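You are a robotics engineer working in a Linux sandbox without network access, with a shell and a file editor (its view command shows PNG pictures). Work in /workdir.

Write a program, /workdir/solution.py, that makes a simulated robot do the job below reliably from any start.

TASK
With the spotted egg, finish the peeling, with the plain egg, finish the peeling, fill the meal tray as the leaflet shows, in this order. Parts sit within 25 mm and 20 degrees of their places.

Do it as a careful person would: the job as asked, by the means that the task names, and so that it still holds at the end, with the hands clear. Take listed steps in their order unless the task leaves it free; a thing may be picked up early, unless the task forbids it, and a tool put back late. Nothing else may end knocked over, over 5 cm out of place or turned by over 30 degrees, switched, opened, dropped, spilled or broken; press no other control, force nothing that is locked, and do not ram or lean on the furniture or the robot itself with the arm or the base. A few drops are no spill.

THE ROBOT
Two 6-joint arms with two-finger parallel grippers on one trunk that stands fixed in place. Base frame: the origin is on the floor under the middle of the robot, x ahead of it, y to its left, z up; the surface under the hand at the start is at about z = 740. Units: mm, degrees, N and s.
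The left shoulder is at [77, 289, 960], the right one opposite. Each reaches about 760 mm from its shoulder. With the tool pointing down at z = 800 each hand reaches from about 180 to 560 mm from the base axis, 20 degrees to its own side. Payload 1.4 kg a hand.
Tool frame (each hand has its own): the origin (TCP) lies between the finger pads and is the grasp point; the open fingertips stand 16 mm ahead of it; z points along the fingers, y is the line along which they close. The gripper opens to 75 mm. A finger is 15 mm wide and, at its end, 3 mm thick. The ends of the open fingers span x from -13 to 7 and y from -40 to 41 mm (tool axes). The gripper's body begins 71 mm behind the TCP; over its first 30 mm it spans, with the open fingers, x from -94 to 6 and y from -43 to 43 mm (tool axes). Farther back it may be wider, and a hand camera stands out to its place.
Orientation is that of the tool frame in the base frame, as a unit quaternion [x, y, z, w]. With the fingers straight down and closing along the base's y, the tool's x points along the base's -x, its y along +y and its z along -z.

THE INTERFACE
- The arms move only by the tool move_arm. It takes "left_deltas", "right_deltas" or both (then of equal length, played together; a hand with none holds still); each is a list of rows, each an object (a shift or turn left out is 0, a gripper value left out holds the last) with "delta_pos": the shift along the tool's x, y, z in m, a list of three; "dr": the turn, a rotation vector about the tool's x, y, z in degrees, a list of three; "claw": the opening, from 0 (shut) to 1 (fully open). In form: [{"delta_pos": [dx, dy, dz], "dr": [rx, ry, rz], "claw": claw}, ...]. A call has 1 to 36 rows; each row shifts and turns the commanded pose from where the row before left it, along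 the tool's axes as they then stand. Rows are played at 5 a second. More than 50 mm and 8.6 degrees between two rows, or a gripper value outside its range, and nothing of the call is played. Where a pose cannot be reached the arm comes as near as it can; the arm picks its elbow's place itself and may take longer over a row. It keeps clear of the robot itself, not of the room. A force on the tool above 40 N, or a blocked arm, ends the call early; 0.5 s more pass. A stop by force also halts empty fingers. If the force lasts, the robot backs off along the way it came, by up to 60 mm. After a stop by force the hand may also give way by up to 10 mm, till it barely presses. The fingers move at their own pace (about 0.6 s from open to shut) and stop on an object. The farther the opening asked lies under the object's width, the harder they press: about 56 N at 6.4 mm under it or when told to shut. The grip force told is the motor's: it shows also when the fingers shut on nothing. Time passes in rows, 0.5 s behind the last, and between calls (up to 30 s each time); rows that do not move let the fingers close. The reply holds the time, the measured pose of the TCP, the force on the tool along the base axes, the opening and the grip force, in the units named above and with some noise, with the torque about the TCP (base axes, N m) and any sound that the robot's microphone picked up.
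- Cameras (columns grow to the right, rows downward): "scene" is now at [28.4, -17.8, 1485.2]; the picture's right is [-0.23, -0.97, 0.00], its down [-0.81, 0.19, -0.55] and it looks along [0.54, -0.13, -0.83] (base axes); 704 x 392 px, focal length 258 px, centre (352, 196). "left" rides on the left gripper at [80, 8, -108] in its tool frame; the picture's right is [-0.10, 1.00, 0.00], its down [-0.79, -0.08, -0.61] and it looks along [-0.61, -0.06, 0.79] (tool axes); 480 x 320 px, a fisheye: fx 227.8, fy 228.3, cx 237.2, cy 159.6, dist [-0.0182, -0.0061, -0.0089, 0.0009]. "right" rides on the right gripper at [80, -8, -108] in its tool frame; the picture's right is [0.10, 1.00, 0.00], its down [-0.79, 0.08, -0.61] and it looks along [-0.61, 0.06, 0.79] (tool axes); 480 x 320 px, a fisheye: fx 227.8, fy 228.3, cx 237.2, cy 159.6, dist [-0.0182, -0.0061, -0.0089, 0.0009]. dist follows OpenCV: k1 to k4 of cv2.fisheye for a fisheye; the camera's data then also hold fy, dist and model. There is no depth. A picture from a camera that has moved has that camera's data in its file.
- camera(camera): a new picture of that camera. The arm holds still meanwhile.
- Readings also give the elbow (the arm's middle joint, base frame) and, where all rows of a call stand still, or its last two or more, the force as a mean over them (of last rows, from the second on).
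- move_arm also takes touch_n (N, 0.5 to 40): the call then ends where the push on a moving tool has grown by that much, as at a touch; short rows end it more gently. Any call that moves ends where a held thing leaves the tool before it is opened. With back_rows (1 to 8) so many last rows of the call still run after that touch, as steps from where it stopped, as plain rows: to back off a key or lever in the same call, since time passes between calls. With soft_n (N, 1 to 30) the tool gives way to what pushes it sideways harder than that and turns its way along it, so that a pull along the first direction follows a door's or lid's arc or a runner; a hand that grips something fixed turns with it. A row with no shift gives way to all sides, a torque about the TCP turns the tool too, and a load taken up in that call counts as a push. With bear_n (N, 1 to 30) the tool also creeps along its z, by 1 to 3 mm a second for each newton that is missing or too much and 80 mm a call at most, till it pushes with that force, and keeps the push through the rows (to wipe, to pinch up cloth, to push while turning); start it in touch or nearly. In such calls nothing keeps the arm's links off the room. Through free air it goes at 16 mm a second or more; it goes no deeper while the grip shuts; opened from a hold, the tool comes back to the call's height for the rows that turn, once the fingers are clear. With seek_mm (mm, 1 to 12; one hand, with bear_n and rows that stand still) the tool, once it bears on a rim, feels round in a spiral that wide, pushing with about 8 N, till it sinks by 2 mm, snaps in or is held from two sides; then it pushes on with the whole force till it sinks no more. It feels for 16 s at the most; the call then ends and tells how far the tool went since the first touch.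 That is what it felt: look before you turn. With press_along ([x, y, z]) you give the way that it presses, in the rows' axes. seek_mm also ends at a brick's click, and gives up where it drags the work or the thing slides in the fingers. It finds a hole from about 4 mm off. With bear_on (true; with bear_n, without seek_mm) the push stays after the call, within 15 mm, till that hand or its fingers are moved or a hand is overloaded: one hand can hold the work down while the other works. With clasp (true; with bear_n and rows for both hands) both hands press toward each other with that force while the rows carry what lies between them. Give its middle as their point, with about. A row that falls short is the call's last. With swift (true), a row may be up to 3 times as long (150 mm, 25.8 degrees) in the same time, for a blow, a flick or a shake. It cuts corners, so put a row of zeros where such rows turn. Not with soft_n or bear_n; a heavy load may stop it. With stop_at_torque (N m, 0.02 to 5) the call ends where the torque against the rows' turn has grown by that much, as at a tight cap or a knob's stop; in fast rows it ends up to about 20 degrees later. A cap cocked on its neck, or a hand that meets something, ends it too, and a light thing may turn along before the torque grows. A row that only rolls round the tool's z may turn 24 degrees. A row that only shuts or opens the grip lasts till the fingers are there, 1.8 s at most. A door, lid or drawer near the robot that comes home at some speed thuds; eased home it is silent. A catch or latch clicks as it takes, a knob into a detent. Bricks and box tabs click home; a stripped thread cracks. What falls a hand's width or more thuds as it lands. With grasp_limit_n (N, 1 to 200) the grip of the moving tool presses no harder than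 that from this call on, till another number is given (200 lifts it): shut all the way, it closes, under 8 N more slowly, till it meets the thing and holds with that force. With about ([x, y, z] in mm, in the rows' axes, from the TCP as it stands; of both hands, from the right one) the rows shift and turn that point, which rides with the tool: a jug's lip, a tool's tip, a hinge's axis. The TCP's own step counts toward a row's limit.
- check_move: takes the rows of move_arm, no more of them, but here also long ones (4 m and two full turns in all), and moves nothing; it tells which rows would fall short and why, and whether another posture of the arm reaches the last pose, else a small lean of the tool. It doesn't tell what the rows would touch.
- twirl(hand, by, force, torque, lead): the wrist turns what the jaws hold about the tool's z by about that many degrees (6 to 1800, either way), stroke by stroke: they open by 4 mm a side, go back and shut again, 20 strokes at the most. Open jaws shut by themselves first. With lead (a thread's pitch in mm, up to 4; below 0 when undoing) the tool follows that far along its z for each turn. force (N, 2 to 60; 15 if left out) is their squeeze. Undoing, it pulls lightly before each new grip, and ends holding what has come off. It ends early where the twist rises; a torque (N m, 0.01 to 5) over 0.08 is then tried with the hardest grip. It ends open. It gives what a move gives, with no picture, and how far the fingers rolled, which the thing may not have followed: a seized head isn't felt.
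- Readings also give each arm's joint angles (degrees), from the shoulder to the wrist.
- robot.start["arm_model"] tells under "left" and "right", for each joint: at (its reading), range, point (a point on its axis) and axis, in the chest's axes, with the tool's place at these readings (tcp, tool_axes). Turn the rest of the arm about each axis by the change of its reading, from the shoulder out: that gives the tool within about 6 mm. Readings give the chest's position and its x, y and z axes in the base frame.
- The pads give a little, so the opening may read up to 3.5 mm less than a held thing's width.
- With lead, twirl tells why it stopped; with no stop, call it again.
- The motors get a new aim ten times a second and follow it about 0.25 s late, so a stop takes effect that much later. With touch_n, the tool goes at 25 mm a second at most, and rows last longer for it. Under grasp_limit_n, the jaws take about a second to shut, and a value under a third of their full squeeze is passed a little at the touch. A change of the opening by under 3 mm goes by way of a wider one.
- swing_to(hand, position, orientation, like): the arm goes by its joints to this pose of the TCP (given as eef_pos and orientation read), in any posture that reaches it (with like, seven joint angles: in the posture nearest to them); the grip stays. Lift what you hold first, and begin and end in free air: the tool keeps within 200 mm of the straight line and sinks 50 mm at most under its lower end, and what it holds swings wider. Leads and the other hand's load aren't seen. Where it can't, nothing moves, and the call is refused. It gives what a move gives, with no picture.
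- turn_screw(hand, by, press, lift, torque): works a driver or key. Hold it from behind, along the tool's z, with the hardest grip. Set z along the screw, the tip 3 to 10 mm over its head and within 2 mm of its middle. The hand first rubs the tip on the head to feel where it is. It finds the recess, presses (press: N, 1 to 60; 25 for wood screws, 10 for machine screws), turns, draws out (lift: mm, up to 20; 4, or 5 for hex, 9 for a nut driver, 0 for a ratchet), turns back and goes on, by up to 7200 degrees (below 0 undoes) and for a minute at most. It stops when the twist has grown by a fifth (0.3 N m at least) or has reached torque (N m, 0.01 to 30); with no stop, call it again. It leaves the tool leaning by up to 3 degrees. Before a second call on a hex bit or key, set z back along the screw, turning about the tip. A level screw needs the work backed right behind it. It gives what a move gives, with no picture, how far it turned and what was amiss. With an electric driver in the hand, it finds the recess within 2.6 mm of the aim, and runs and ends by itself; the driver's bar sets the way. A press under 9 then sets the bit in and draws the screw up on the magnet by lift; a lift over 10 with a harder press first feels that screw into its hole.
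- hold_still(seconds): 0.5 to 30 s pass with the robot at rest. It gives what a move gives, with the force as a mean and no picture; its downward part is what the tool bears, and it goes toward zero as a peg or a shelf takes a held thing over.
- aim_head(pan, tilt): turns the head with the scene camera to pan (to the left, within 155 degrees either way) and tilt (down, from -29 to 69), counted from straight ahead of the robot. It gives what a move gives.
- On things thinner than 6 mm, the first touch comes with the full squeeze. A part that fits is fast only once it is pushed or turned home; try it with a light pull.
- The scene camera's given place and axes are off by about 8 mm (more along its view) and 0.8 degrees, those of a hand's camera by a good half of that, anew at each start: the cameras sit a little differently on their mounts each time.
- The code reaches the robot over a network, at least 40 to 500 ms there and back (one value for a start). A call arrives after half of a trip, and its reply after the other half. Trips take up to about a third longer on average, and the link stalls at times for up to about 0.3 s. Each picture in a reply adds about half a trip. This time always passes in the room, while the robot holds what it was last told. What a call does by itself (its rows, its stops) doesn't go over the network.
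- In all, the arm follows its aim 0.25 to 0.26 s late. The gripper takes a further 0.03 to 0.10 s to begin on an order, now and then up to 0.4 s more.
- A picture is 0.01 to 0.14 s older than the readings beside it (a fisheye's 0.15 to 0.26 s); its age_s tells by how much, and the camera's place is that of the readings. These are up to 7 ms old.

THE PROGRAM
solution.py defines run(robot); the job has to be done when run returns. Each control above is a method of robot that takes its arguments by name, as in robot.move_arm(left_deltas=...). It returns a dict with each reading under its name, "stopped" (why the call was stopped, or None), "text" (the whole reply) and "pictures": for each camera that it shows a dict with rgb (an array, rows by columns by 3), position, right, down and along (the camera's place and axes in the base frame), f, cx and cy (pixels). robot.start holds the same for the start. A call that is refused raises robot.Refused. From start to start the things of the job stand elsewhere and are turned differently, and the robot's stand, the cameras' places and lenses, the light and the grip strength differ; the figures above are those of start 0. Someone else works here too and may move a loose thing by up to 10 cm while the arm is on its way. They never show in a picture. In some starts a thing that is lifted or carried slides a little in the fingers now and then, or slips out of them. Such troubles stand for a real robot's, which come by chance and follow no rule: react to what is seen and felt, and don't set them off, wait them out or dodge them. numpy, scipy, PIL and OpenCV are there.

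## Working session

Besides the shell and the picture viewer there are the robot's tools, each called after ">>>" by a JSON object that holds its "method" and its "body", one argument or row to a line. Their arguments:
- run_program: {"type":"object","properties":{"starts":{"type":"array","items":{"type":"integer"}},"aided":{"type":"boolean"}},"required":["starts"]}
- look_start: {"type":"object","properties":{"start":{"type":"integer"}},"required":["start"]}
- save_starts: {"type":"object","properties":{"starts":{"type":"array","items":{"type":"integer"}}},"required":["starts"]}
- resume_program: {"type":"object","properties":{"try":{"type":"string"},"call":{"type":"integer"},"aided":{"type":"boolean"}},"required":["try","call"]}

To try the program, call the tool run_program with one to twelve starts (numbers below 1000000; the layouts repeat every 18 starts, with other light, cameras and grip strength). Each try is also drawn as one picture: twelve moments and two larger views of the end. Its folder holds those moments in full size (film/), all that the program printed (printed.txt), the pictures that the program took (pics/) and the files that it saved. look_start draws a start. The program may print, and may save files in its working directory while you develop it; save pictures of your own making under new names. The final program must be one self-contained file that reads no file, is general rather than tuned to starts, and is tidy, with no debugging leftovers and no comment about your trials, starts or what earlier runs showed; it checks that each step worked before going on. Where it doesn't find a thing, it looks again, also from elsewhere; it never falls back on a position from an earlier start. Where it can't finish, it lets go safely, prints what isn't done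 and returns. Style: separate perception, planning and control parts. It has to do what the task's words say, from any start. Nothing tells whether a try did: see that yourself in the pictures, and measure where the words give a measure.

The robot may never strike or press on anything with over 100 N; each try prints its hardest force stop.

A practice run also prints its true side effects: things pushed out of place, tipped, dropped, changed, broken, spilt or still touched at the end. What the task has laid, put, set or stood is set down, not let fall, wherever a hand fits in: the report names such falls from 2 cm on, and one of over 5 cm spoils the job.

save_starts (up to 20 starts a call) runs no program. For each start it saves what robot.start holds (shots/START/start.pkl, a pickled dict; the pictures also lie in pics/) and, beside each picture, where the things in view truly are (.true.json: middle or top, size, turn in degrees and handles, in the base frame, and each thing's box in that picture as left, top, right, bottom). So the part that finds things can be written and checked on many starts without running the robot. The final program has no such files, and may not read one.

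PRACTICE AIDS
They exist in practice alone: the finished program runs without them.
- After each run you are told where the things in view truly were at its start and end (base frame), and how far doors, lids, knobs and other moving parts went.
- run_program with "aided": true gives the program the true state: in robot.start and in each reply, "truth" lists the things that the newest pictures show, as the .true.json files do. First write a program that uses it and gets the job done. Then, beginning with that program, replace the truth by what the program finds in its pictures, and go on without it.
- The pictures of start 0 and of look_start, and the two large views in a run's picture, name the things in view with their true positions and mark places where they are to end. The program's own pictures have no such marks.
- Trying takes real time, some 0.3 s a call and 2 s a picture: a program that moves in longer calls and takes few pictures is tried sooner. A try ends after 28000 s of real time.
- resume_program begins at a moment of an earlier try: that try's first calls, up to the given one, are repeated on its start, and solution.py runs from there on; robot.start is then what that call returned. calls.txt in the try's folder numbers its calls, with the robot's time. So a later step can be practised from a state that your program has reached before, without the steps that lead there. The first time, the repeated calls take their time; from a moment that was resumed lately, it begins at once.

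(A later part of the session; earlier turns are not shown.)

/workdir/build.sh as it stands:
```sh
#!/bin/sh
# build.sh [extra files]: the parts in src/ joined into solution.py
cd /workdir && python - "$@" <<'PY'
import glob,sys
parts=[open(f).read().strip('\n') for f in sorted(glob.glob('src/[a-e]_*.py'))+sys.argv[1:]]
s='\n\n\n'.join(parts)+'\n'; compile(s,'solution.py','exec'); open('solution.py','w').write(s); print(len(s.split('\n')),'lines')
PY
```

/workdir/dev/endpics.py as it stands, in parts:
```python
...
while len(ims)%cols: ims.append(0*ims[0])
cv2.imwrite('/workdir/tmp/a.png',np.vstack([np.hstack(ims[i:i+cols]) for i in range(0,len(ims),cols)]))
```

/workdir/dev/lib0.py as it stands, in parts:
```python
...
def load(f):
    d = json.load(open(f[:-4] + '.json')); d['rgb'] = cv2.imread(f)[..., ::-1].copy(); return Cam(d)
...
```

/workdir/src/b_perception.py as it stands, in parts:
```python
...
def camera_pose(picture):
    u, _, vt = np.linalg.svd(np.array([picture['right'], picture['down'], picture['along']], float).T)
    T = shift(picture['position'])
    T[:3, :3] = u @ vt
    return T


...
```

>>> {"method": "run_program", "body": {
  "starts": [200,201,202,203,204,205,206,207,208,209,210,211]
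}}

```text
start 200: the program ran to its end; ended at 4247 s after 1951 calls; force stops 0; side effects: none; picture: runs/046_start200/film.png
truly, at the start (base frame, mm): spotted egg middle [540.0, 320.0, 765.0], turned -16.0 degrees; plain egg middle [535.0, 238.0, 765.0], turned 9.0 degrees; steel meal tray middle [553.0, -19.0, 753.0], turned 176.0 degrees; rice cake roll middle [648.0, -252.0, 762.0], turned 73.0 degrees; rice cake roll middle [499.0, -442.0, 758.0], turned 176.0 degrees; fried tempeh middle [357.0, -196.0, 749.0], turned 144.0 degrees; chilli sauce tub middle [749.0, -306.0, 754.0], turned 28.0 degrees; tangerine middle [457.0, -255.0, 767.0], turned -90.0 degrees; green peeling dish middle [540.0, 280.0, 755.0], turned -90.0 degrees; serving platter middle [565.0, -275.0, 747.0], turned -90.0 degrees
truly, at the end (base frame, mm): spotted egg middle [395.0, 198.0, 765.0], turned -69.0 degrees; plain egg middle [344.0, 167.0, 766.0], turned -58.0 degrees; steel meal tray middle [277.0, 184.0, 753.0], turned -146.0 degrees; rice cake roll middle [284.0, 270.0, 762.0], turned -146.0 degrees; rice cake roll middle [312.0, 232.0, 762.0], turned -146.0 degrees; fried tempeh middle [357.0, -196.0, 749.0], turned 144.0 degrees; chilli sauce tub middle [294.0, 129.0, 758.0], turned 93.0 degrees; tangerine middle [232.0, 74.0, 767.0], turned -42.0 degrees; green peeling dish middle [555.0, 302.0, 755.0], turned -95.0 degrees; serving platter middle [565.0, -275.0, 747.0], turned -90.0 degrees
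Setback: the plain egg was not between the fingers
Setback: the plain egg is not where it was expected
Setback: the tray is not where it was expected
Setback: the first roll is not where it was expected
Setback: the first roll is not where it was expected
Setback: the first roll is not where it was expected
Setback: the first roll is not where it was expected
Setback: the first roll is not where it was expected
Setback: the first roll is not where it was expected
Setback: the first roll is not where it was expected
Setback: the first roll is not where it was expected
Setback: the first roll is not where it was expected
Setback: the first roll is not where it was expected
Setback: the first roll is not where it was expected
Setback: the first roll is not where it was expected
Setback: the first roll is not where it was expected
Setback: the first roll is not where it was expected
Setback: the first roll is not where it was expected
Setback: the first roll is not where it was expected
Setback: the first roll is not where it was expected
Setback: the first roll is not where it was expected
Setback: the first roll is not where it was expected
Setback: the tray is not where it was expected
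Setback: the tray is not where it was expected
Setback: the tray is not where it was expected
Setback: the tray leaves no way to go on
Setback: the tray leaves no way to go on
Setback: the tray leaves no way to go on
Setback: the tray is not where it was expected
Setback: the tray is not where it was expected
Setback: the tray is not where it was expected
Setback: the tray is not where it was expected
Setback: the tray is not where it was expected
Setback: the tray leaves no way to go on
Setback: the tray leaves no way to go on
Setback: the tray leaves no way to go on
Setback: the tray leaves no way to go on
Setback: the tray leaves no way to go on
Setback: the tray leaves no way to go on
Not done: the tempeh is not in its place.

start 201: the program ran to its end; ended at 675 s after 445 calls; force stops 0; side effects: none; picture: runs/046_start201/film.png
truly, at the start (base frame, mm): spotted egg middle [540.0, 320.0, 765.0], turned -16.0 degrees; plain egg middle [535.0, 238.0, 765.0], turned 9.0 degrees; steel meal tray middle [446.0, -9.0, 753.0], turned -171.0 degrees; rice cake roll middle [674.0, -292.0, 762.0], turned -92.0 degrees; rice cake roll middle [574.0, -303.0, 762.0], turned -102.0 degrees; fried tempeh middle [366.0, -244.0, 749.0], turned 131.0 degrees; chilli sauce tub middle [499.0, -360.0, 758.0], turned -86.0 degrees; tangerine middle [461.0, -266.0, 767.0], turned -92.0 degrees; green peeling dish middle [540.0, 280.0, 755.0], turned -90.0 degrees; serving platter middle [569.0, -289.0, 747.0], turned -92.0 degrees
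truly, at the end (base frame, mm): spotted egg middle [553.0, -53.0, 766.0], turned -77.0 degrees; plain egg middle [503.0, -57.0, 765.0], turned -82.0 degrees; steel meal tray middle [446.0, -10.0, 753.0], turned -171.0 degrees; rice cake roll middle [486.0, 71.0, 762.0], turned -166.0 degrees; rice cake roll middle [496.0, 23.0, 762.0], turned -170.0 degrees; fried tempeh middle [360.0, 24.0, 753.0], turned -170.0 degrees; chilli sauce tub middle [433.0, -69.0, 758.0], turned -165.0 degrees; tangerine middle [355.0, -81.0, 767.0], turned -53.0 degrees; green peeling dish middle [545.0, 271.0, 755.0], turned -91.0 degrees; serving platter middle [569.0, -289.0, 747.0], turned -92.0 degrees
Both eggs are peeled and the tray is filled.

start 202: the program ran to its end; ended at 765 s after 451 calls; force stops 0; side effects: none; picture: runs/046_start202/film.png
truly, at the start (base frame, mm): spotted egg middle [540.0, 320.0, 765.0], turned -16.0 degrees; plain egg middle [535.0, 238.0, 765.0], turned 9.0 degrees; steel meal tray middle [570.0, -22.0, 753.0], turned 7.0 degrees; rice cake roll middle [670.0, -275.0, 762.0], turned -90.0 degrees; rice cake roll middle [344.0, -167.0, 758.0], turned 56.0 degrees; fried tempeh middle [530.0, -235.0, 753.0], turned -85.0 degrees; chilli sauce tub middle [585.0, -407.0, 754.0], turned 100.0 degrees; tangerine middle [457.0, -255.0, 767.0], turned -90.0 degrees; green peeling dish middle [540.0, 280.0, 755.0], turned -90.0 degrees; serving platter middle [565.0, -275.0, 747.0], turned -90.0 degrees
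truly, at the end (base frame, mm): spotted egg middle [457.0, 19.0, 765.0], turned 98.0 degrees; plain egg middle [518.0, 28.0, 765.0], turned 97.0 degrees; steel meal tray middle [570.0, -22.0, 753.0], turned 7.0 degrees; rice cake roll middle [524.0, -96.0, 762.0], turned 7.0 degrees; rice cake roll middle [517.0, -50.0, 762.0], turned 7.0 degrees; fried tempeh middle [646.0, -60.0, 753.0], turned -172.0 degrees; chilli sauce tub middle [582.0, 34.0, 758.0], turned -148.0 degrees; tangerine middle [659.0, 49.0, 767.0], turned -83.0 degrees; green peeling dish middle [540.0, 280.0, 755.0], turned -90.0 degrees; serving platter middle [565.0, -275.0, 747.0], turned -90.0 degrees
Both eggs are peeled and the tray is filled.

start 203: the program ran to its end; ended at 818 s after 498 calls; force stops 0; side effects: none; picture: runs/046_start203/film.png
truly, at the start (base frame, mm): spotted egg middle [540.0, 320.0, 765.0], turned -16.0 degrees; plain egg middle [535.0, 238.0, 765.0], turned 9.0 degrees; steel meal tray middle [398.0, 7.0, 753.0], turned -82.0 degrees; rice cake roll middle [670.0, -275.0, 762.0], turned -90.0 degrees; rice cake roll middle [602.0, -275.0, 762.0], turned -90.0 degrees; fried tempeh middle [377.0, -289.0, 749.0], turned -62.0 degrees; chilli sauce tub middle [512.0, -445.0, 754.0], turned 12.0 degrees; tangerine middle [457.0, -255.0, 767.0], turned -90.0 degrees; green peeling dish middle [540.0, 280.0, 755.0], turned -90.0 degrees; serving platter middle [565.0, -275.0, 747.0], turned -90.0 degrees
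truly, at the end (base frame, mm): spotted egg middle [438.0, 106.0, 766.0], turned 10.0 degrees; plain egg middle [448.0, 57.0, 765.0], turned 9.0 degrees; steel meal tray middle [398.0, 7.0, 753.0], turned -82.0 degrees; rice cake roll middle [323.0, 54.0, 762.0], turned -82.0 degrees; rice cake roll middle [367.0, 59.0, 762.0], turned -82.0 degrees; fried tempeh middle [364.0, -80.0, 753.0], turned 99.0 degrees; chilli sauce tub middle [457.0, -7.0, 758.0], turned -143.0 degrees; tangerine middle [467.0, -82.0, 767.0], turned -37.0 degrees; green peeling dish middle [541.0, 280.0, 755.0], turned -90.0 degrees
Both eggs are peeled and the tray is filled.

start 204: the program ran to its end; ended at 803 s after 494 calls; force stops 0; side effects: none; picture: runs/046_start204/film.png
truly, at the start (base frame, mm): spotted egg middle [540.0, 370.0, 765.0], turned -16.0 degrees; plain egg middle [535.0, 288.0, 765.0], turned 9.0 degrees; steel meal tray middle [546.0, 57.0, 753.0], turned 16.0 degrees; rice cake roll middle [697.0, -243.0, 762.0], turned 86.0 degrees; rice cake roll middle [323.0, -267.0, 758.0], turned 111.0 degrees; fried tempeh middle [541.0, -186.0, 753.0], turned -86.0 degrees; chilli sauce tub middle [585.0, -303.0, 758.0], turned 37.0 degrees; tangerine middle [467.0, -204.0, 767.0], turned -91.0 degrees; green peeling dish middle [540.0, 330.0, 755.0], turned -90.0 degrees; serving platter middle [575.0, -227.0, 747.0], turned -91.0 degrees
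truly, at the end (base frame, mm): spotted egg middle [432.0, 84.0, 765.0], turned 103.0 degrees; plain egg middle [485.0, 99.0, 765.0], turned 109.0 degrees; steel meal tray middle [546.0, 57.0, 753.0], turned 16.0 degrees; rice cake roll middle [509.0, -24.0, 762.0], turned 16.0 degrees; rice cake roll middle [499.0, 20.0, 762.0], turned -165.0 degrees; fried tempeh middle [627.0, 29.0, 753.0], turned -163.0 degrees; chilli sauce tub middle [550.0, 118.0, 758.0], turned 141.0 degrees; tangerine middle [624.0, 139.0, 767.0], turned -74.0 degrees; green peeling dish middle [546.0, 329.0, 755.0], turned -90.0 degrees
Both eggs are peeled and the tray is filled.

start 205: the program ran to its end; ended at 806 s after 438 calls; force stops 0; side effects: none; picture: runs/046_start205/film.png
truly, at the start (base frame, mm): spotted egg middle [540.0, 270.0, 765.0], turned -16.0 degrees; plain egg middle [535.0, 188.0, 765.0], turned 9.0 degrees; steel meal tray middle [410.0, -65.0, 753.0], turned 175.0 degrees; rice cake roll middle [676.0, -34.0, 758.0], turned -66.0 degrees; rice cake roll middle [310.0, -277.0, 758.0], turned 102.0 degrees; fried tempeh middle [535.0, -330.0, 753.0], turned 98.0 degrees; chilli sauce tub middle [649.0, -165.0, 754.0], turned 160.0 degrees; tangerine middle [457.0, -305.0, 767.0], turned -90.0 degrees; green peeling dish middle [540.0, 230.0, 755.0], turned -90.0 degrees; serving platter middle [565.0, -325.0, 747.0], turned -90.0 degrees
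truly, at the end (base frame, mm): spotted egg middle [511.0, -130.0, 766.0], turned -96.0 degrees; plain egg middle [464.0, -131.0, 765.0], turned -105.0 degrees; steel meal tray middle [410.0, -65.0, 753.0], turned 175.0 degrees; rice cake roll middle [465.0, 1.0, 762.0], turned -4.0 degrees; rice cake roll middle [462.0, -43.0, 762.0], turned -3.0 degrees; fried tempeh middle [334.0, -14.0, 753.0], turned -6.0 degrees; chilli sauce tub middle [383.0, -120.0, 758.0], turned 141.0 degrees; tangerine middle [308.0, -111.0, 767.0], turned -134.0 degrees; serving platter middle [565.0, -325.0, 747.0], turned -90.0 degrees; green peeling dish middle [541.0, 230.0, 755.0], turned -90.0 degrees
Both eggs are peeled and the tray is filled.

start 206: the program ran to its end; ended at 938 s after 559 calls; force stops 0; side effects: none; picture: runs/046_start206/film.png
truly, at the start (base frame, mm): spotted egg middle [540.0, 320.0, 765.0], turned -16.0 degrees; plain egg middle [535.0, 238.0, 765.0], turned 9.0 degrees; steel meal tray middle [547.0, 1.0, 753.0], turned -19.0 degrees; rice cake roll middle [797.0, -292.0, 758.0], turned 115.0 degrees; rice cake roll middle [602.0, -275.0, 762.0], turned -90.0 degrees; fried tempeh middle [278.0, -195.0, 749.0], turned 143.0 degrees; chilli sauce tub middle [485.0, -324.0, 758.0], turned -93.0 degrees; tangerine middle [457.0, -255.0, 767.0], turned -90.0 degrees; green peeling dish middle [540.0, 280.0, 755.0], turned -90.0 degrees; serving platter middle [565.0, -275.0, 747.0], turned -90.0 degrees
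truly, at the end (base frame, mm): spotted egg middle [470.0, 84.0, 765.0], turned 67.0 degrees; plain egg middle [523.0, 66.0, 766.0], turned 65.0 degrees; steel meal tray middle [548.0, 2.0, 753.0], turned -19.0 degrees; rice cake roll middle [475.0, -45.0, 762.0], turned 158.0 degrees; rice cake roll middle [491.0, -1.0, 762.0], turned -18.0 degrees; fried tempeh middle [601.0, -68.0, 753.0], turned 162.0 degrees; chilli sauce tub middle [582.0, 49.0, 758.0], turned -50.0 degrees; tangerine middle [659.0, 24.0, 767.0], turned -96.0 degrees; green peeling dish middle [549.0, 281.0, 755.0], turned -92.0 degrees; serving platter middle [565.0, -275.0, 747.0], turned -90.0 degrees
Setback: the right arm stopped: stopped in row 11 (right hand): the held thing left the tool; the commanded pose is now the measured one
Both eggs are peeled and the tray is filled.

start 207: the program ran to its end; ended at 711 s after 458 calls; force stops 0; side effects: none; picture: runs/046_start207/film.png
truly, at the start (base frame, mm): spotted egg middle [540.0, 320.0, 765.0], turned -16.0 degrees; plain egg middle [535.0, 238.0, 765.0], turned 9.0 degrees; steel meal tray middle [406.0, 12.0, 753.0], turned 179.0 degrees; rice cake roll middle [557.0, -357.0, 758.0], turned -174.0 degrees; rice cake roll middle [678.0, -281.0, 762.0], turned 38.0 degrees; fried tempeh middle [362.0, -246.0, 749.0], turned 88.0 degrees; chilli sauce tub middle [674.0, -45.0, 754.0], turned 69.0 degrees; tangerine middle [468.0, -225.0, 767.0], turned -85.0 degrees; green peeling dish middle [540.0, 280.0, 755.0], turned -90.0 degrees; serving platter middle [578.0, -235.0, 747.0], turned -85.0 degrees
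truly, at the end (base frame, mm): spotted egg middle [512.0, -46.0, 765.0], turned -95.0 degrees; plain egg middle [454.0, -42.0, 765.0], turned -100.0 degrees; steel meal tray middle [407.0, 14.0, 753.0], turned 179.0 degrees; rice cake roll middle [460.0, 32.0, 762.0], turned 180.0 degrees; rice cake roll middle [462.0, 82.0, 762.0], turned 0.0 degrees; fried tempeh middle [326.0, 63.0, 753.0], turned 180.0 degrees; chilli sauce tub middle [382.0, -39.0, 758.0], turned 35.0 degrees; tangerine middle [307.0, -38.0, 767.0], turned -71.0 degrees; green peeling dish middle [540.0, 280.0, 755.0], turned -90.0 degrees
Setback: the left arm stopped: stopped in row 4 (left hand): the held thing left the tool; the commanded pose is now the measured one
Both eggs are peeled and the tray is filled.

start 208: the program ran to its end; ended at 988 s after 573 calls; force stops 0; side effects: none; picture: runs/046_start208/film.png
truly, at the start (base frame, mm): spotted egg middle [540.0, 270.0, 765.0], turned -16.0 degrees; plain egg middle [535.0, 188.0, 765.0], turned 9.0 degrees; steel meal tray middle [427.0, -65.0, 753.0], turned -100.0 degrees; rice cake roll middle [616.0, -362.0, 762.0], turned -93.0 degrees; rice cake roll middle [502.0, -343.0, 762.0], turned -144.0 degrees; fried tempeh middle [640.0, -85.0, 749.0], turned -62.0 degrees; chilli sauce tub middle [388.0, -402.0, 758.0], turned 120.0 degrees; tangerine middle [404.0, -329.0, 767.0], turned -93.0 degrees; green peeling dish middle [540.0, 230.0, 755.0], turned -90.0 degrees; serving platter middle [511.0, -356.0, 747.0], turned -93.0 degrees
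truly, at the end (base frame, mm): spotted egg middle [501.0, 27.0, 765.0], turned -14.0 degrees; plain egg middle [489.0, -27.0, 765.0], turned -13.0 degrees; steel meal tray middle [426.0, -65.0, 753.0], turned -100.0 degrees; rice cake roll middle [369.0, 3.0, 762.0], turned -99.0 degrees; rice cake roll middle [413.0, -7.0, 762.0], turned -99.0 degrees; fried tempeh middle [369.0, -133.0, 753.0], turned -96.0 degrees; chilli sauce tub middle [477.0, -96.0, 758.0], turned -143.0 degrees; tangerine middle [464.0, -170.0, 767.0], turned 34.0 degrees; serving platter middle [511.0, -356.0, 747.0], turned -93.0 degrees; green peeling dish middle [544.0, 233.0, 755.0], turned -90.0 degrees
Setback: the tray is not where it was expected
Setback: the spotted egg was not between the fingers
Setback: no way to get at the tempeh
Setback: the tempeh is not where it was expected
Setback: no way to get at the tempeh
Setback: the tempeh is not where it was expected
Setback: the second roll is not where it was expected
Both eggs are peeled and the tray is filled.

start 209: the program ran to its end; ended at 836 s after 474 calls; force stops 0; side effects: none; picture: runs/046_start209/film.png
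truly, at the start (base frame, mm): spotted egg middle [540.0, 320.0, 765.0], turned -16.0 degrees; plain egg middle [535.0, 238.0, 765.0], turned 9.0 degrees; steel meal tray middle [540.0, -20.0, 753.0], turned 4.0 degrees; rice cake roll middle [682.0, -276.0, 762.0], turned -89.0 degrees; rice cake roll middle [614.0, -277.0, 762.0], turned -89.0 degrees; fried tempeh middle [333.0, -311.0, 749.0], turned 131.0 degrees; chilli sauce tub middle [330.0, -139.0, 754.0], turned -66.0 degrees; tangerine middle [469.0, -258.0, 767.0], turned -89.0 degrees; green peeling dish middle [540.0, 280.0, 755.0], turned -90.0 degrees; serving platter middle [577.0, -277.0, 747.0], turned -89.0 degrees
truly, at the end (base frame, mm): spotted egg middle [431.0, 25.0, 766.0], turned 89.0 degrees; plain egg middle [488.0, 32.0, 766.0], turned 101.0 degrees; steel meal tray middle [540.0, -20.0, 753.0], turned 4.0 degrees; rice cake roll middle [491.0, -91.0, 762.0], turned 5.0 degrees; rice cake roll middle [486.0, -46.0, 762.0], turned 2.0 degrees; fried tempeh middle [616.0, -58.0, 753.0], turned -175.0 degrees; chilli sauce tub middle [556.0, 37.0, 758.0], turned 31.0 degrees; tangerine middle [630.0, 47.0, 767.0], turned -70.0 degrees; green peeling dish middle [537.0, 281.0, 755.0], turned -89.0 degrees
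Both eggs are peeled and the tray is filled.

start 210: the program ran to its end; ended at 1073 s after 670 calls; force stops 0; side effects: none; picture: runs/046_start210/film.png
truly, at the start (base frame, mm): spotted egg middle [540.0, 320.0, 765.0], turned -16.0 degrees; plain egg middle [535.0, 238.0, 765.0], turned 9.0 degrees; steel meal tray middle [574.0, 12.0, 753.0], turned 175.0 degrees; rice cake roll middle [603.0, -432.0, 758.0], turned -7.0 degrees; rice cake roll middle [653.0, -253.0, 762.0], turned -79.0 degrees; fried tempeh middle [544.0, -224.0, 753.0], turned -85.0 degrees; chilli sauce tub middle [351.0, -91.0, 754.0], turned -105.0 degrees; tangerine middle [471.0, -245.0, 767.0], turned -90.0 degrees; green peeling dish middle [540.0, 280.0, 755.0], turned -90.0 degrees; serving platter middle [579.0, -264.0, 747.0], turned -90.0 degrees
truly, at the end (base frame, mm): spotted egg middle [655.0, -64.0, 766.0], turned -87.0 degrees; plain egg middle [611.0, -52.0, 765.0], turned -90.0 degrees; steel meal tray middle [574.0, 10.0, 753.0], turned 175.0 degrees; rice cake roll middle [627.0, 29.0, 762.0], turned -6.0 degrees; rice cake roll middle [627.0, 75.0, 762.0], turned -5.0 degrees; fried tempeh middle [497.0, 63.0, 753.0], turned 175.0 degrees; chilli sauce tub middle [546.0, -44.0, 758.0], turned -124.0 degrees; tangerine middle [470.0, -36.0, 767.0], turned -125.0 degrees; green peeling dish middle [541.0, 277.0, 755.0], turned -91.0 degrees; serving platter middle [579.0, -264.0, 747.0], turned -90.0 degrees
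Setback: no way to get at the spotted egg
Setback: the first roll is not where it was expected
Both eggs are peeled and the tray is filled.

start 211: the program ran to its end; ended at 1216 s after 639 calls; force stops 0; side effects: none; picture: runs/046_start211/film.png
truly, at the start (base frame, mm): spotted egg middle [540.0, 320.0, 765.0], turned -16.0 degrees; plain egg middle [535.0, 238.0, 765.0], turned 9.0 degrees; steel meal tray middle [515.0, 12.0, 753.0], turned -90.0 degrees; rice cake roll middle [800.0, -307.0, 758.0], turned 138.0 degrees; rice cake roll middle [538.0, -335.0, 762.0], turned 149.0 degrees; fried tempeh middle [568.0, -223.0, 753.0], turned -105.0 degrees; chilli sauce tub middle [702.0, 35.0, 754.0], turned -59.0 degrees; tangerine middle [446.0, -243.0, 767.0], turned -96.0 degrees; serving platter middle [551.0, -274.0, 747.0], turned -96.0 degrees; green peeling dish middle [540.0, 280.0, 755.0], turned -90.0 degrees
truly, at the end (base frame, mm): spotted egg middle [576.0, 119.0, 765.0], turned 2.0 degrees; plain egg middle [575.0, 57.0, 766.0], turned 7.0 degrees; steel meal tray middle [515.0, 12.0, 753.0], turned -90.0 degrees; rice cake roll middle [447.0, 67.0, 762.0], turned -90.0 degrees; rice cake roll middle [493.0, 68.0, 762.0], turned -90.0 degrees; fried tempeh middle [472.0, -69.0, 753.0], turned -90.0 degrees; chilli sauce tub middle [569.0, -11.0, 758.0], turned -105.0 degrees; tangerine middle [571.0, -89.0, 767.0], turned -68.0 degrees; green peeling dish middle [539.0, 280.0, 755.0], turned -90.0 degrees; serving platter middle [551.0, -274.0, 747.0], turned -96.0 degrees
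Setback: the plain egg was not between the fingers
Setback: no way to get at the plain egg
Both eggs are peeled and the tray is filled.
```

View /workdir/runs/046_start200/film.png

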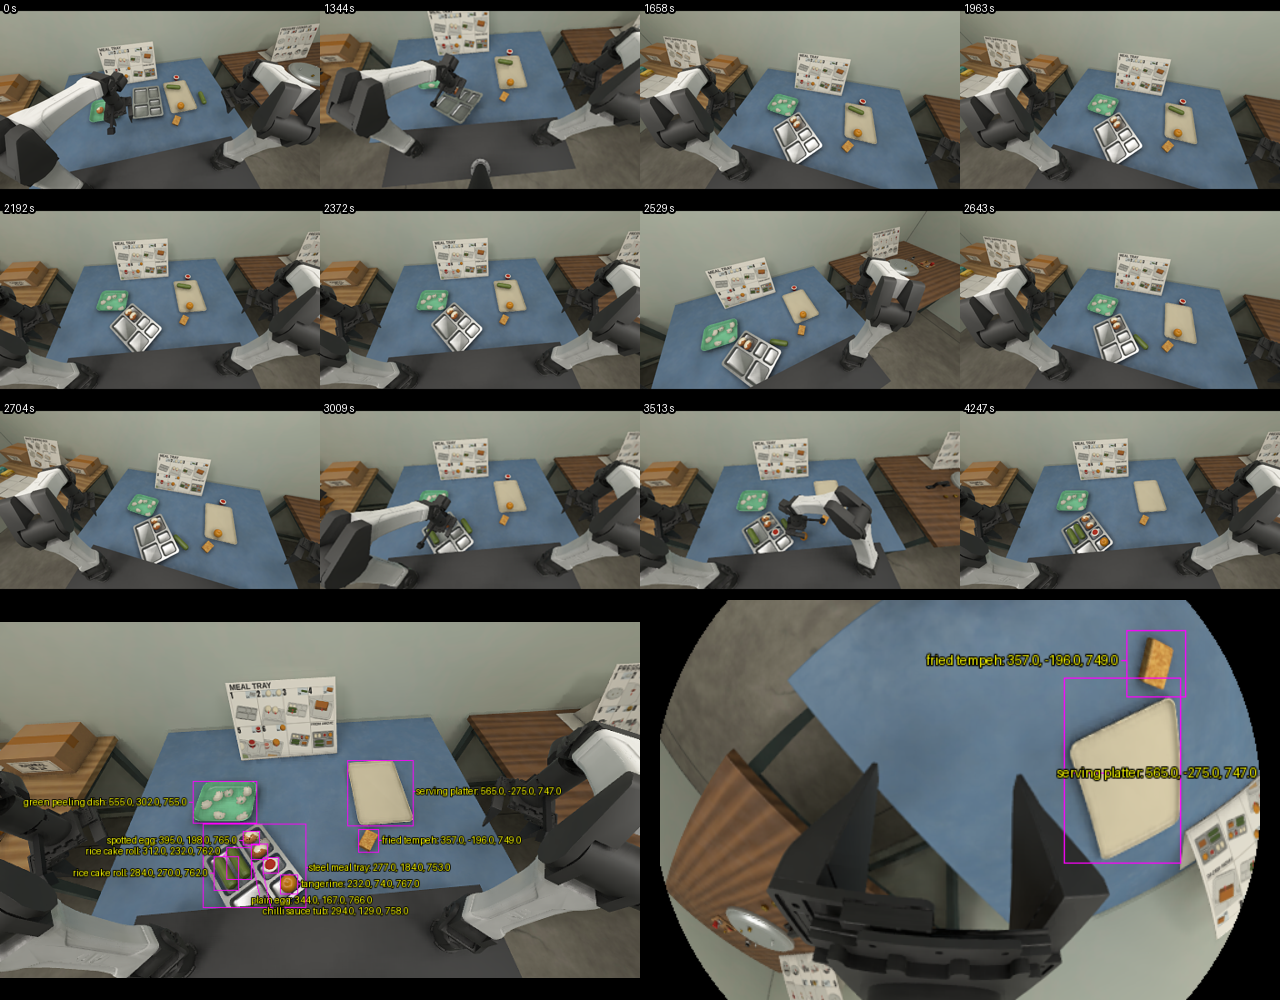

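```bash
cd /workdir; ls runs/046_start200 runs/046_start200/pics | head -30; ls runs/046_start200/pics | wc -l; grep -c camera runs/046_start200/calls.txt; grep -n "aim_head" runs/046_start200/calls.txt | head -20
```

```text
runs/046_start200:
calls.txt
film
film.png
pics
printed.txt
solution.py

runs/046_start200/pics:
000_left.json
000_left.png
000_right.json
000_right.png
000_scene.json
000_scene.png
003_scene.json
003_scene.png
007_left.json
007_left.png
011_left.json
011_left.png
018_left.json
018_left.png
030_left.json
030_left.png
045_left.json
045_left.png
061_left.json
061_left.png
065_left.json
940
467
2:2 5.0 s aim_head
429:429 813.3 s aim_head
431:431 816.3 s aim_head
433:433 819.4 s aim_head
435:435 822.0 s aim_head
490:490 944.7 s aim_head
492:492 947.2 s aim_head
494:494 949.9 s aim_head
496:496 952.3 s aim_head
515:515 988.9 s aim_head
517:517 991.8 s aim_head
519:519 994.9 s aim_head
521:521 997.8 s aim_head
546:546 1053.8 s aim_head
548:548 1056.8 s aim_head
550:550 1060.0 s aim_head
552:552 1062.7 s aim_head
584:584 1135.3 s aim_head
599:599 1171.0 s aim_head
611:611 1200.3 s aim_head
```

```bash
cd /workdir; cat > dev/pics.py <<'EOF'
# pics.py RUN FROMCALL TOCALL cols scale [step]: the program's own pictures
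import sys,glob,cv2,json,os,numpy as np
run,a,b,cols,sc=sys.argv[1],int(sys.argv[2]),int(sys.argv[3]),int(sys.argv[4]),float(sys.argv[5]); st=int(sys.argv[6]) if len(sys.argv)>6 else 1
fs=sorted([f for f in glob.glob(f'/workdir/runs/{run}/pics/*.png') if a<=int(os.path.basename(f).split('_')[0])<=b],key=lambda f:int(os.path.basename(f).split('_')[0]))[::st]
ims=[]
for f in fs:
    im=cv2.resize(cv2.imread(f),(int(480*sc),int(320*sc)),interpolation=cv2.INTER_AREA); j=json.load(open(f[:-3]+'json'))
    cv2.putText(im,os.path.basename(f)[:-4]+' '+str(np.round(j['position']).astype(int).tolist()),(3,12),0,.4,(0,255,255),1); ims.append(im)
while len(ims)%cols: ims.append(0*ims[0])
cv2.imwrite('/workdir/tmp/a.png',np.vstack([np.hstack(ims[i:i+cols]) for i in range(0,len(ims),cols)])); print(len(fs))
EOF
python dev/pics.py 046_start200 330 490 6 0.55; cat runs/046_start200/pics/030_left.json | head -c 600
```

```text
28
{"position": [470.5, 366.5, 903.3], "right": [0.3666, 0.93, -0.0283], "down": [0.5869, -0.2075, 0.7827], "along": [0.722, -0.3036, -0.6218], "f": 227.8, "cx": 237.2, "cy": 159.6, "fy": 228.3, "dist": [-0.0182, -0.0061, -0.0089, 0.0009], "model": "fisheye", "age_s": 0.172}
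```

View /workdir/tmp/a.png

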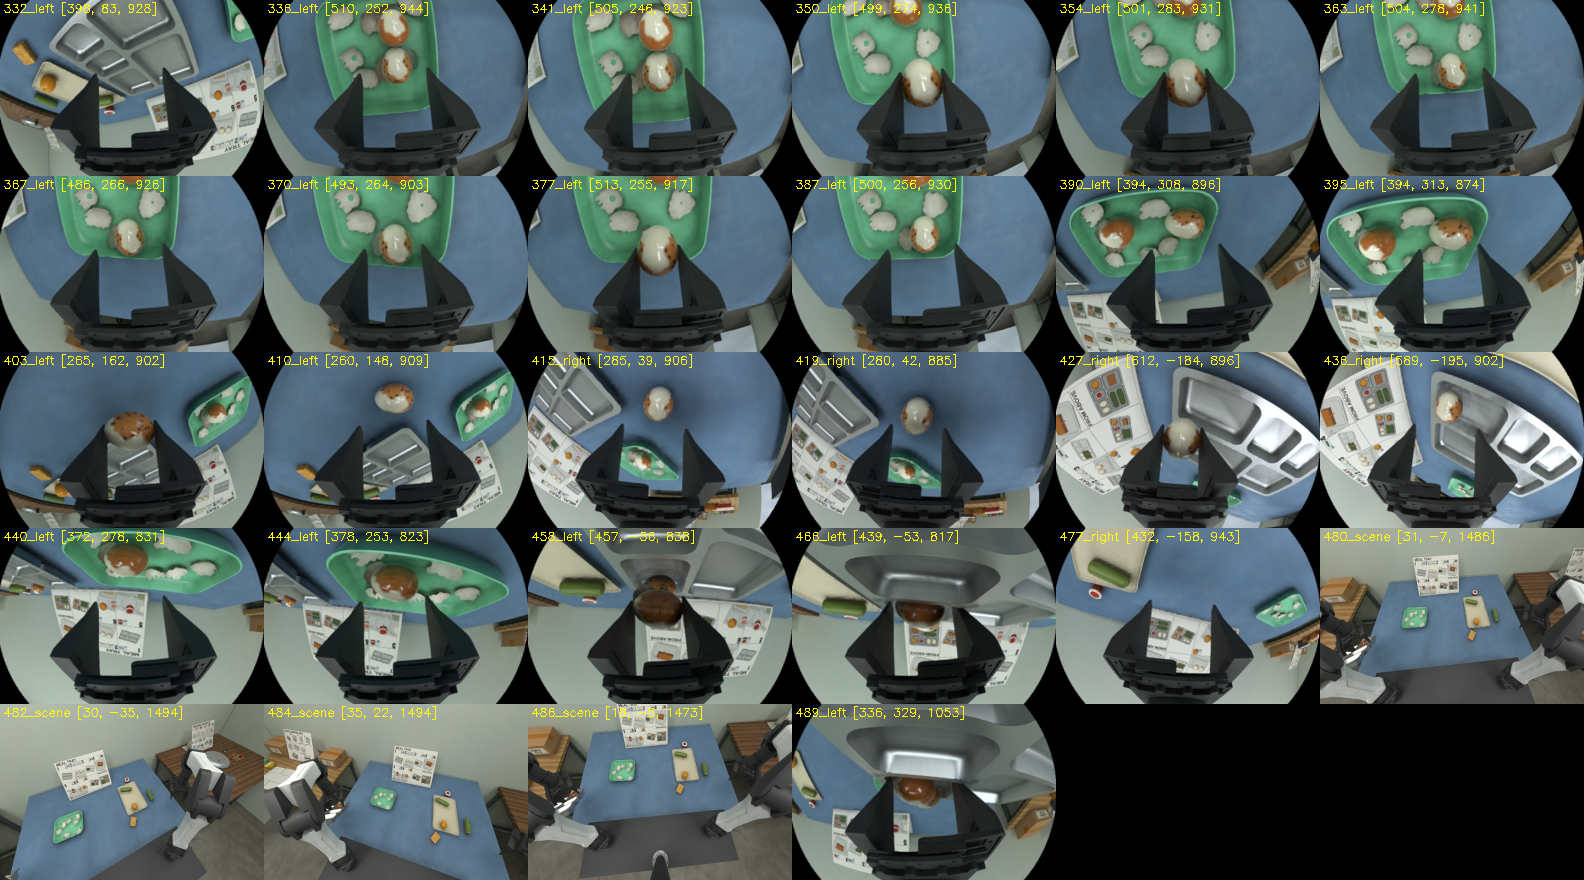

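```bash
cd /workdir; python - <<'EOF'
import cv2,numpy as np
r='runs/046_start200/pics/'
a=[cv2.resize(cv2.imread(r+f),(720,480),interpolation=cv2.INTER_CUBIC) for f in ('453_left.png','466_left.png','489_left.png')]
s=cv2.imread(r+'484_scene.png')[130:330,0:300]
a.append(cv2.resize(s,(720,480),interpolation=cv2.INTER_CUBIC))
a=[(255*(x/255.)**0.7).astype(np.uint8) for x in a]
cv2.imwrite('tmp/a.png',np.vstack([np.hstack(a[:2]),np.hstack(a[2:])]))
EOF
awk '$1>=436 && $1<=480' runs/046_start200/calls.txt | tr '\n' ';'; cat runs/046_start200/pics/453_left.json; echo; cat runs/046_start200/pics/466_left.json
```

```text
436 822.3 s camera;437 826.1 s move_arm;438 827.1 s move_arm;439 827.4 s camera;440 832.0 s move_arm;441 833.1 s move_arm;442 833.4 s camera;443 839.5 s move_arm;444 844.7 s move_arm;445 845.7 s move_arm;446 846.0 s camera;447 850.9 s move_arm;448 851.9 s move_arm;449 852.3 s camera;450 856.7 s move_arm;451 857.7 s move_arm;452 858.0 s camera;453 865.4 s move_arm;454 866.5 s move_arm;455 866.9 s camera;456 870.1 s move_arm;457 871.8 s move_arm;458 872.8 s move_arm;459 873.1 s camera;460 874.4 s move_arm;461 876.2 s move_arm;462 878.8 s move_arm;463 880.0 s move_arm;464 882.2 s move_arm;465 883.5 s move_arm;466 891.7 s move_arm;467 893.4 s move_arm;468 894.4 s move_arm;469 894.7 s camera;470 897.4 s move_arm;471 898.4 s move_arm;472 899.4 s move_arm;473 899.6 s camera;474 906.7 s move_arm;475 907.7 s move_arm;476 908.0 s camera;477 910.5 s move_arm;478 911.8 s move_arm;479 913.8 s move_arm;480 915.4 s move_arm;
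{"position": [438.6, -53.1, 816.9], "right": [0.0936, 0.9951, -0.0324], "down": [0.1953, 0.0135, 0.9807], "along": [0.9762, -0.0982, -0.193], "f": 227.8, "cx": 237.2, "cy": 159.6, "fy": 228.3, "dist": [-0.0182, -0.0061, -0.0089, 0.0009], "model": "fisheye", "age_s": 0.2}[ WARN:0@0.016] global loadsave.cpp:275 findDecoder imread_('runs/046_start200/pics/453_left.png'): can't open/read file: check file path/integrity
Traceback (most recent call last):
  File "<stdin>", line 3, in <module>
cv2.error: OpenCV(4.12.0) /io/opencv/modules/imgproc/src/resize.cpp:4208: error: (-215:Assertion failed) !ssize.empty() in function 'resize'

cat: runs/046_start200/pics/453_left.json: No such file or directory
```

View /workdir/tmp/a.png

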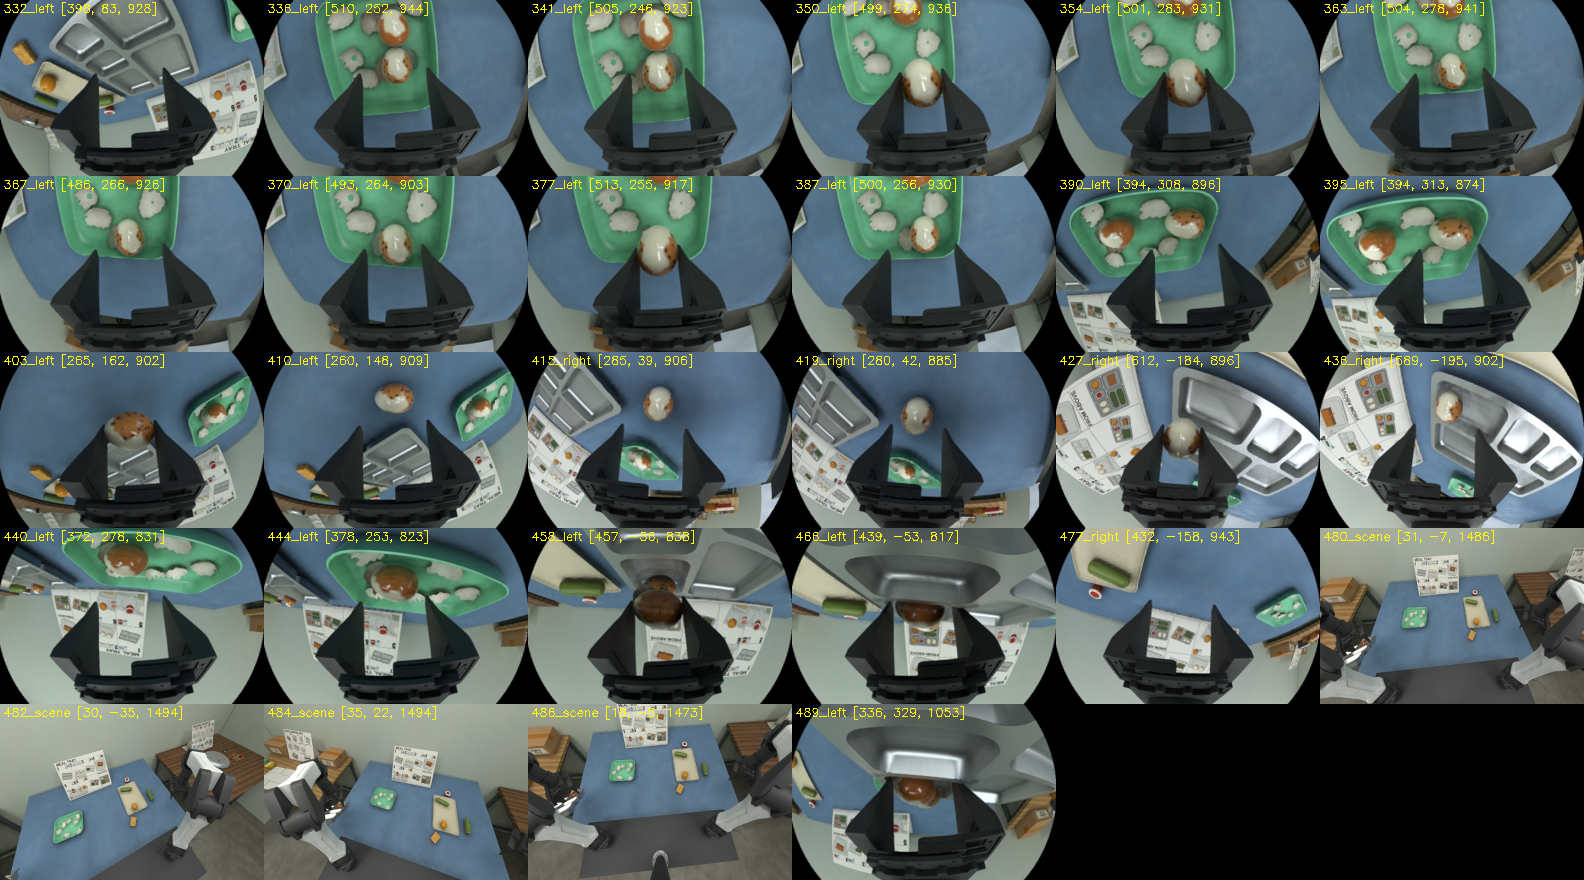

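```bash
cd /workdir; ls runs/046_start200/pics | grep -E "^4[3-8]" | grep png | tr '\n' ' '; python - <<'EOF'
import cv2,numpy as np,glob
r='runs/046_start200/pics/'
a=[cv2.resize(cv2.imread(glob.glob(r+f)[0]),(720,480),interpolation=cv2.INTER_CUBIC) for f in ('45?_left.png','466_left.png','489_left.png')]
s=cv2.imread(r+'484_scene.png')[130:330,0:300]
a.append(cv2.resize(s,(720,480),interpolation=cv2.INTER_CUBIC))
a=[(255*(x/255.)**0.7).astype(np.uint8) for x in a]
cv2.imwrite('tmp/a.png',np.vstack([np.hstack(a[:2]),np.hstack(a[2:])]))
EOF
awk '$1>=380 && $1<=430' runs/046_start200/calls.txt | tr '\n' ';'
```

```text
436_right.png 440_left.png 444_left.png 458_left.png 466_left.png 477_right.png 480_scene.png 482_scene.png 484_scene.png 486_scene.png 489_left.png 380 706.0 s camera;381 708.3 s move_arm;382 709.7 s move_arm;383 711.7 s move_arm;384 713.1 s move_arm;385 715.6 s move_arm;386 717.0 s move_arm;387 718.0 s move_arm;388 718.3 s camera;389 727.9 s move_arm;390 731.8 s move_arm;391 732.8 s move_arm;392 733.1 s camera;393 737.1 s move_arm;394 738.8 s move_arm;395 739.9 s move_arm;396 740.2 s camera;397 742.3 s move_arm;398 743.3 s move_arm;399 744.4 s move_arm;400 746.1 s move_arm;401 747.2 s move_arm;402 748.3 s move_arm;403 749.3 s move_arm;404 752.2 s move_arm;405 753.4 s move_arm;406 755.6 s move_arm;407 761.4 s move_arm;408 762.5 s move_arm;409 762.8 s camera;410 765.1 s move_arm;411 766.3 s move_arm;412 768.4 s move_arm;413 770.1 s move_arm;414 772.3 s move_arm;415 778.3 s move_arm;416 779.3 s move_arm;417 779.6 s camera;418 784.2 s move_arm;419 785.6 s move_arm;420 787.4 s move_arm;421 789.0 s move_arm;422 790.4 s move_arm;423 791.5 s move_arm;424 798.4 s move_arm;425 803.4 s move_arm;426 804.5 s move_arm;427 804.7 s camera;428 812.1 s move_arm;429 813.3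 s aim_head;430 813.6 s camera;
```

View /workdir/tmp/a.png

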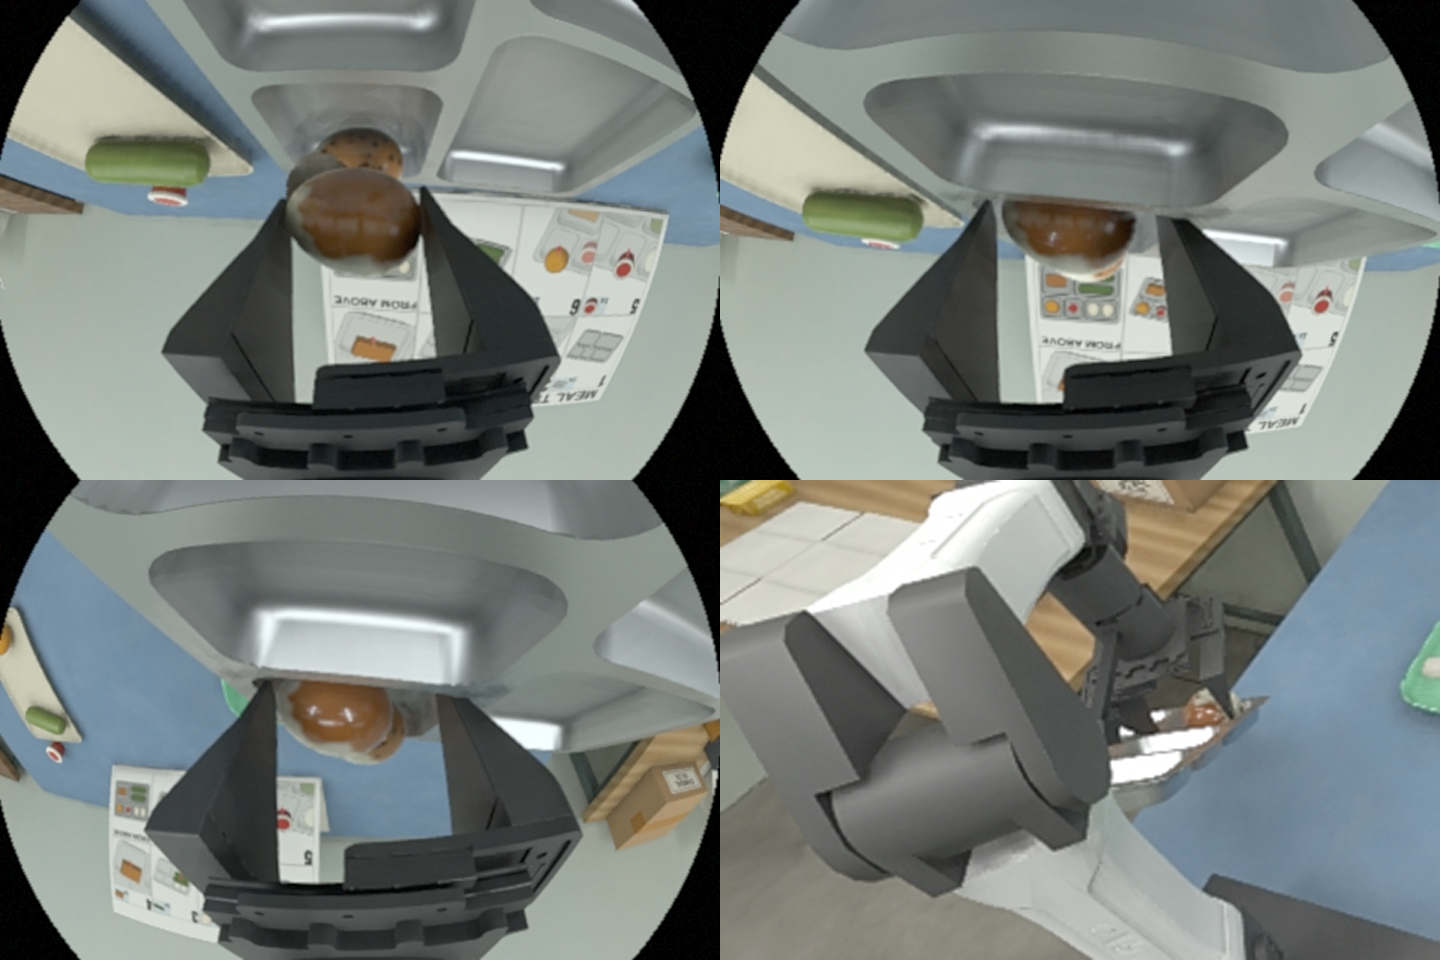

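```bash
cd /workdir; cat > dev/release.py <<'EOF'
# release.py RUNs: at each let_go, asked and reached opening and the height gained before the full opening
import sys,re,numpy as np
rows=[]
for run in sys.argv[1:]:
    try: M={int(l.split()[0]):l for l in open(f'/workdir/{run}/moves.txt')}
    except Exception: continue
    T=open(f'/workdir/{run}/trace.txt').read().split('\n')
    for i,l in enumerate(T):
        m=re.match(r'\s*(\d+) t\d+ let go ([\d.]+)',l)
        if not m: continue
        c=int(m[1]); ask=float(m[2])
        def g(c):
            m=re.match(r'\d+ (\d+) (.)\[(.*?)\]\((.*?)\).*open ([\d.]+)',M[c]); return int(m[1]),[int(v) for v in m[3].split(',')],m[4],float(m[5])
        try:
            full=g(c); k=c-1
            while g(k)[0]!=3 or g(k)[1][2]>g(c)[1][2]-5: 
                k-=1
                if k<c-4: raise KeyError
        except KeyError: continue
        rel=g(k); up=g(c-1)
        rows.append((run[5:],c,ask,rel[3],rel[1][2],up[1][2]-rel[1][2],full[3],rel[2]))
print(len(rows))
for r in sorted(rows,key=lambda r:r[5])[:14]: print('low rise',r)
for r in sorted(rows,key=lambda r:r[3]-min(75,r[2]))[:14]: print('short opening',r)
for r in sorted(rows,key=lambda r:r[6])[:5]: print('short full',r)
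EOF
python dev/release.py runs/04[0-3]_* runs/03[6-9]_*; ./build.sh dev/trace.py
```

```text
407
low rise ('041_start89', 504, 49.4, 49.2, 767, 45, 75.2, 'r611 c27 l36 t-6')
low rise ('043_start43', 401, 10.2, 9.9, 819, 46, 75.4, 'r692 c93 l27 t-45')
low rise ('037_start35', 49, 10.2, 9.9, 805, 46, 75.2, 'r699 c55 l30 t-44')
low rise ('041_start40', 438, 58.2, 58.8, 771, 47, 74.7, 'r614 c4 l36 t0')
low rise ('043_start58', 428, 60.1, 59.7, 767, 48, 74.6, 'r622 c-10 l39 t-1')
low rise ('043_start42', 552, 61.7, 62.4, 772, 49, 74.9, 'r641 c-11 l41 t0')
low rise ('041_start33', 436, 60.1, 59.9, 772, 50, 75.0, 'r591 c35 l36 t0')
low rise ('041_start34', 104, 63.3, 63.5, 761, 50, 74.5, 'r462 c-88 l-1 t0')
low rise ('043_start48', 457, 59.2, 59.6, 762, 50, 74.6, 'r572 c-45 l29 t0')
low rise ('043_start50', 243, 60.5, 61.2, 763, 50, 75.0, 'r468 c-74 l-6 t1')
low rise ('043_start58', 402, 59.3, 59.6, 764, 50, 74.6, 'r619 c-17 l36 t0')
low rise ('043_start58', 454, 61.4, 61.1, 769, 50, 75.1, 'r644 c0 l44 t-1')
low rise ('039_start107', 212, 52.6, 52.6, 796, 50, 74.8, 'r494 c-69 l10 t4')
low rise ('040_start43', 56, 59.0, 58.7, 782, 51, 74.5, 'r706 c-33 l46 t38')
short opening ('043_start48', 215, 51.7, 50.9, 760, 53, 75.0, 'r435 c-111 l1 t0')
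short opening ('041_start89', 101, 58.5, 57.7, 772, 58, 75.0, 'r454 c-108 l-16 t0')
short opening ('037_start35', 89, 44.0, 43.2, 774, 58, 74.5, 'r485 c1 l32 t-41')
short opening ('043_start50', 299, 57.6, 56.9, 763, 52, 74.6, 'r538 c66 l19 t-2')
short opening ('043_start50', 481, 59.1, 58.4, 761, 55, 74.6, 'r405 c80 l-1 t2')
short opening ('041_start29', 528, 59.3, 58.6, 763, 52, 74.7, 'r594 c-15 l36 t0')
short opening ('041_start40', 242, 58.3, 57.6, 773, 57, 74.7, 'r452 c-101 l-22 t-6')
short opening ('043_start48', 119, 57.4, 56.7, 762, 61, 75.0, 'r459 c76 l-1 t-3')
short opening ('043_start56', 284, 63.4, 62.7, 771, 53, 74.8, 'r626 c-26 l43 t1')
short opening ('043_start58', 46, 58.9, 58.2, 772, 53, 74.9, 'r446 c-98 l15 t7')
short opening ('039_start89', 115, 42.3, 41.6, 767, 58, 74.9, 'r472 c43 l27 t0')
short opening ('043_start42', 585, 64.4, 63.8, 767, 56, 74.8, 'r583 c2 l30 t0')
short opening ('040_start107', 36, 42.2, 41.6, 765, 59, 75.1, 'r547 c56 l17 t-8')
short opening ('040_start107', 88, 50.1, 49.5, 777, 64, 74.5, 'r645 c30 l35 t-31')
short full ('041_start30', 45, 59.0, 59.3, 768, 53, 74.1, 'r449 c-98 l9 t6')
short full ('043_start54', 462, 62.2, 62.4, 768, 53, 74.3, 'r477 c-26 l6 t0')
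short full ('041_start28', 555, 59.3, 59.8, 766, 53, 74.4, 'r613 c1 l43 t-1')
short full ('041_start37', 143, 59.2, 59.7, 769, 53, 74.4, 'r458 c87 l4 t6')
short full ('041_start37', 387, 62.1, 61.5, 766, 52, 74.4, 'r477 c-35 l4 t0')
2677 lines
```

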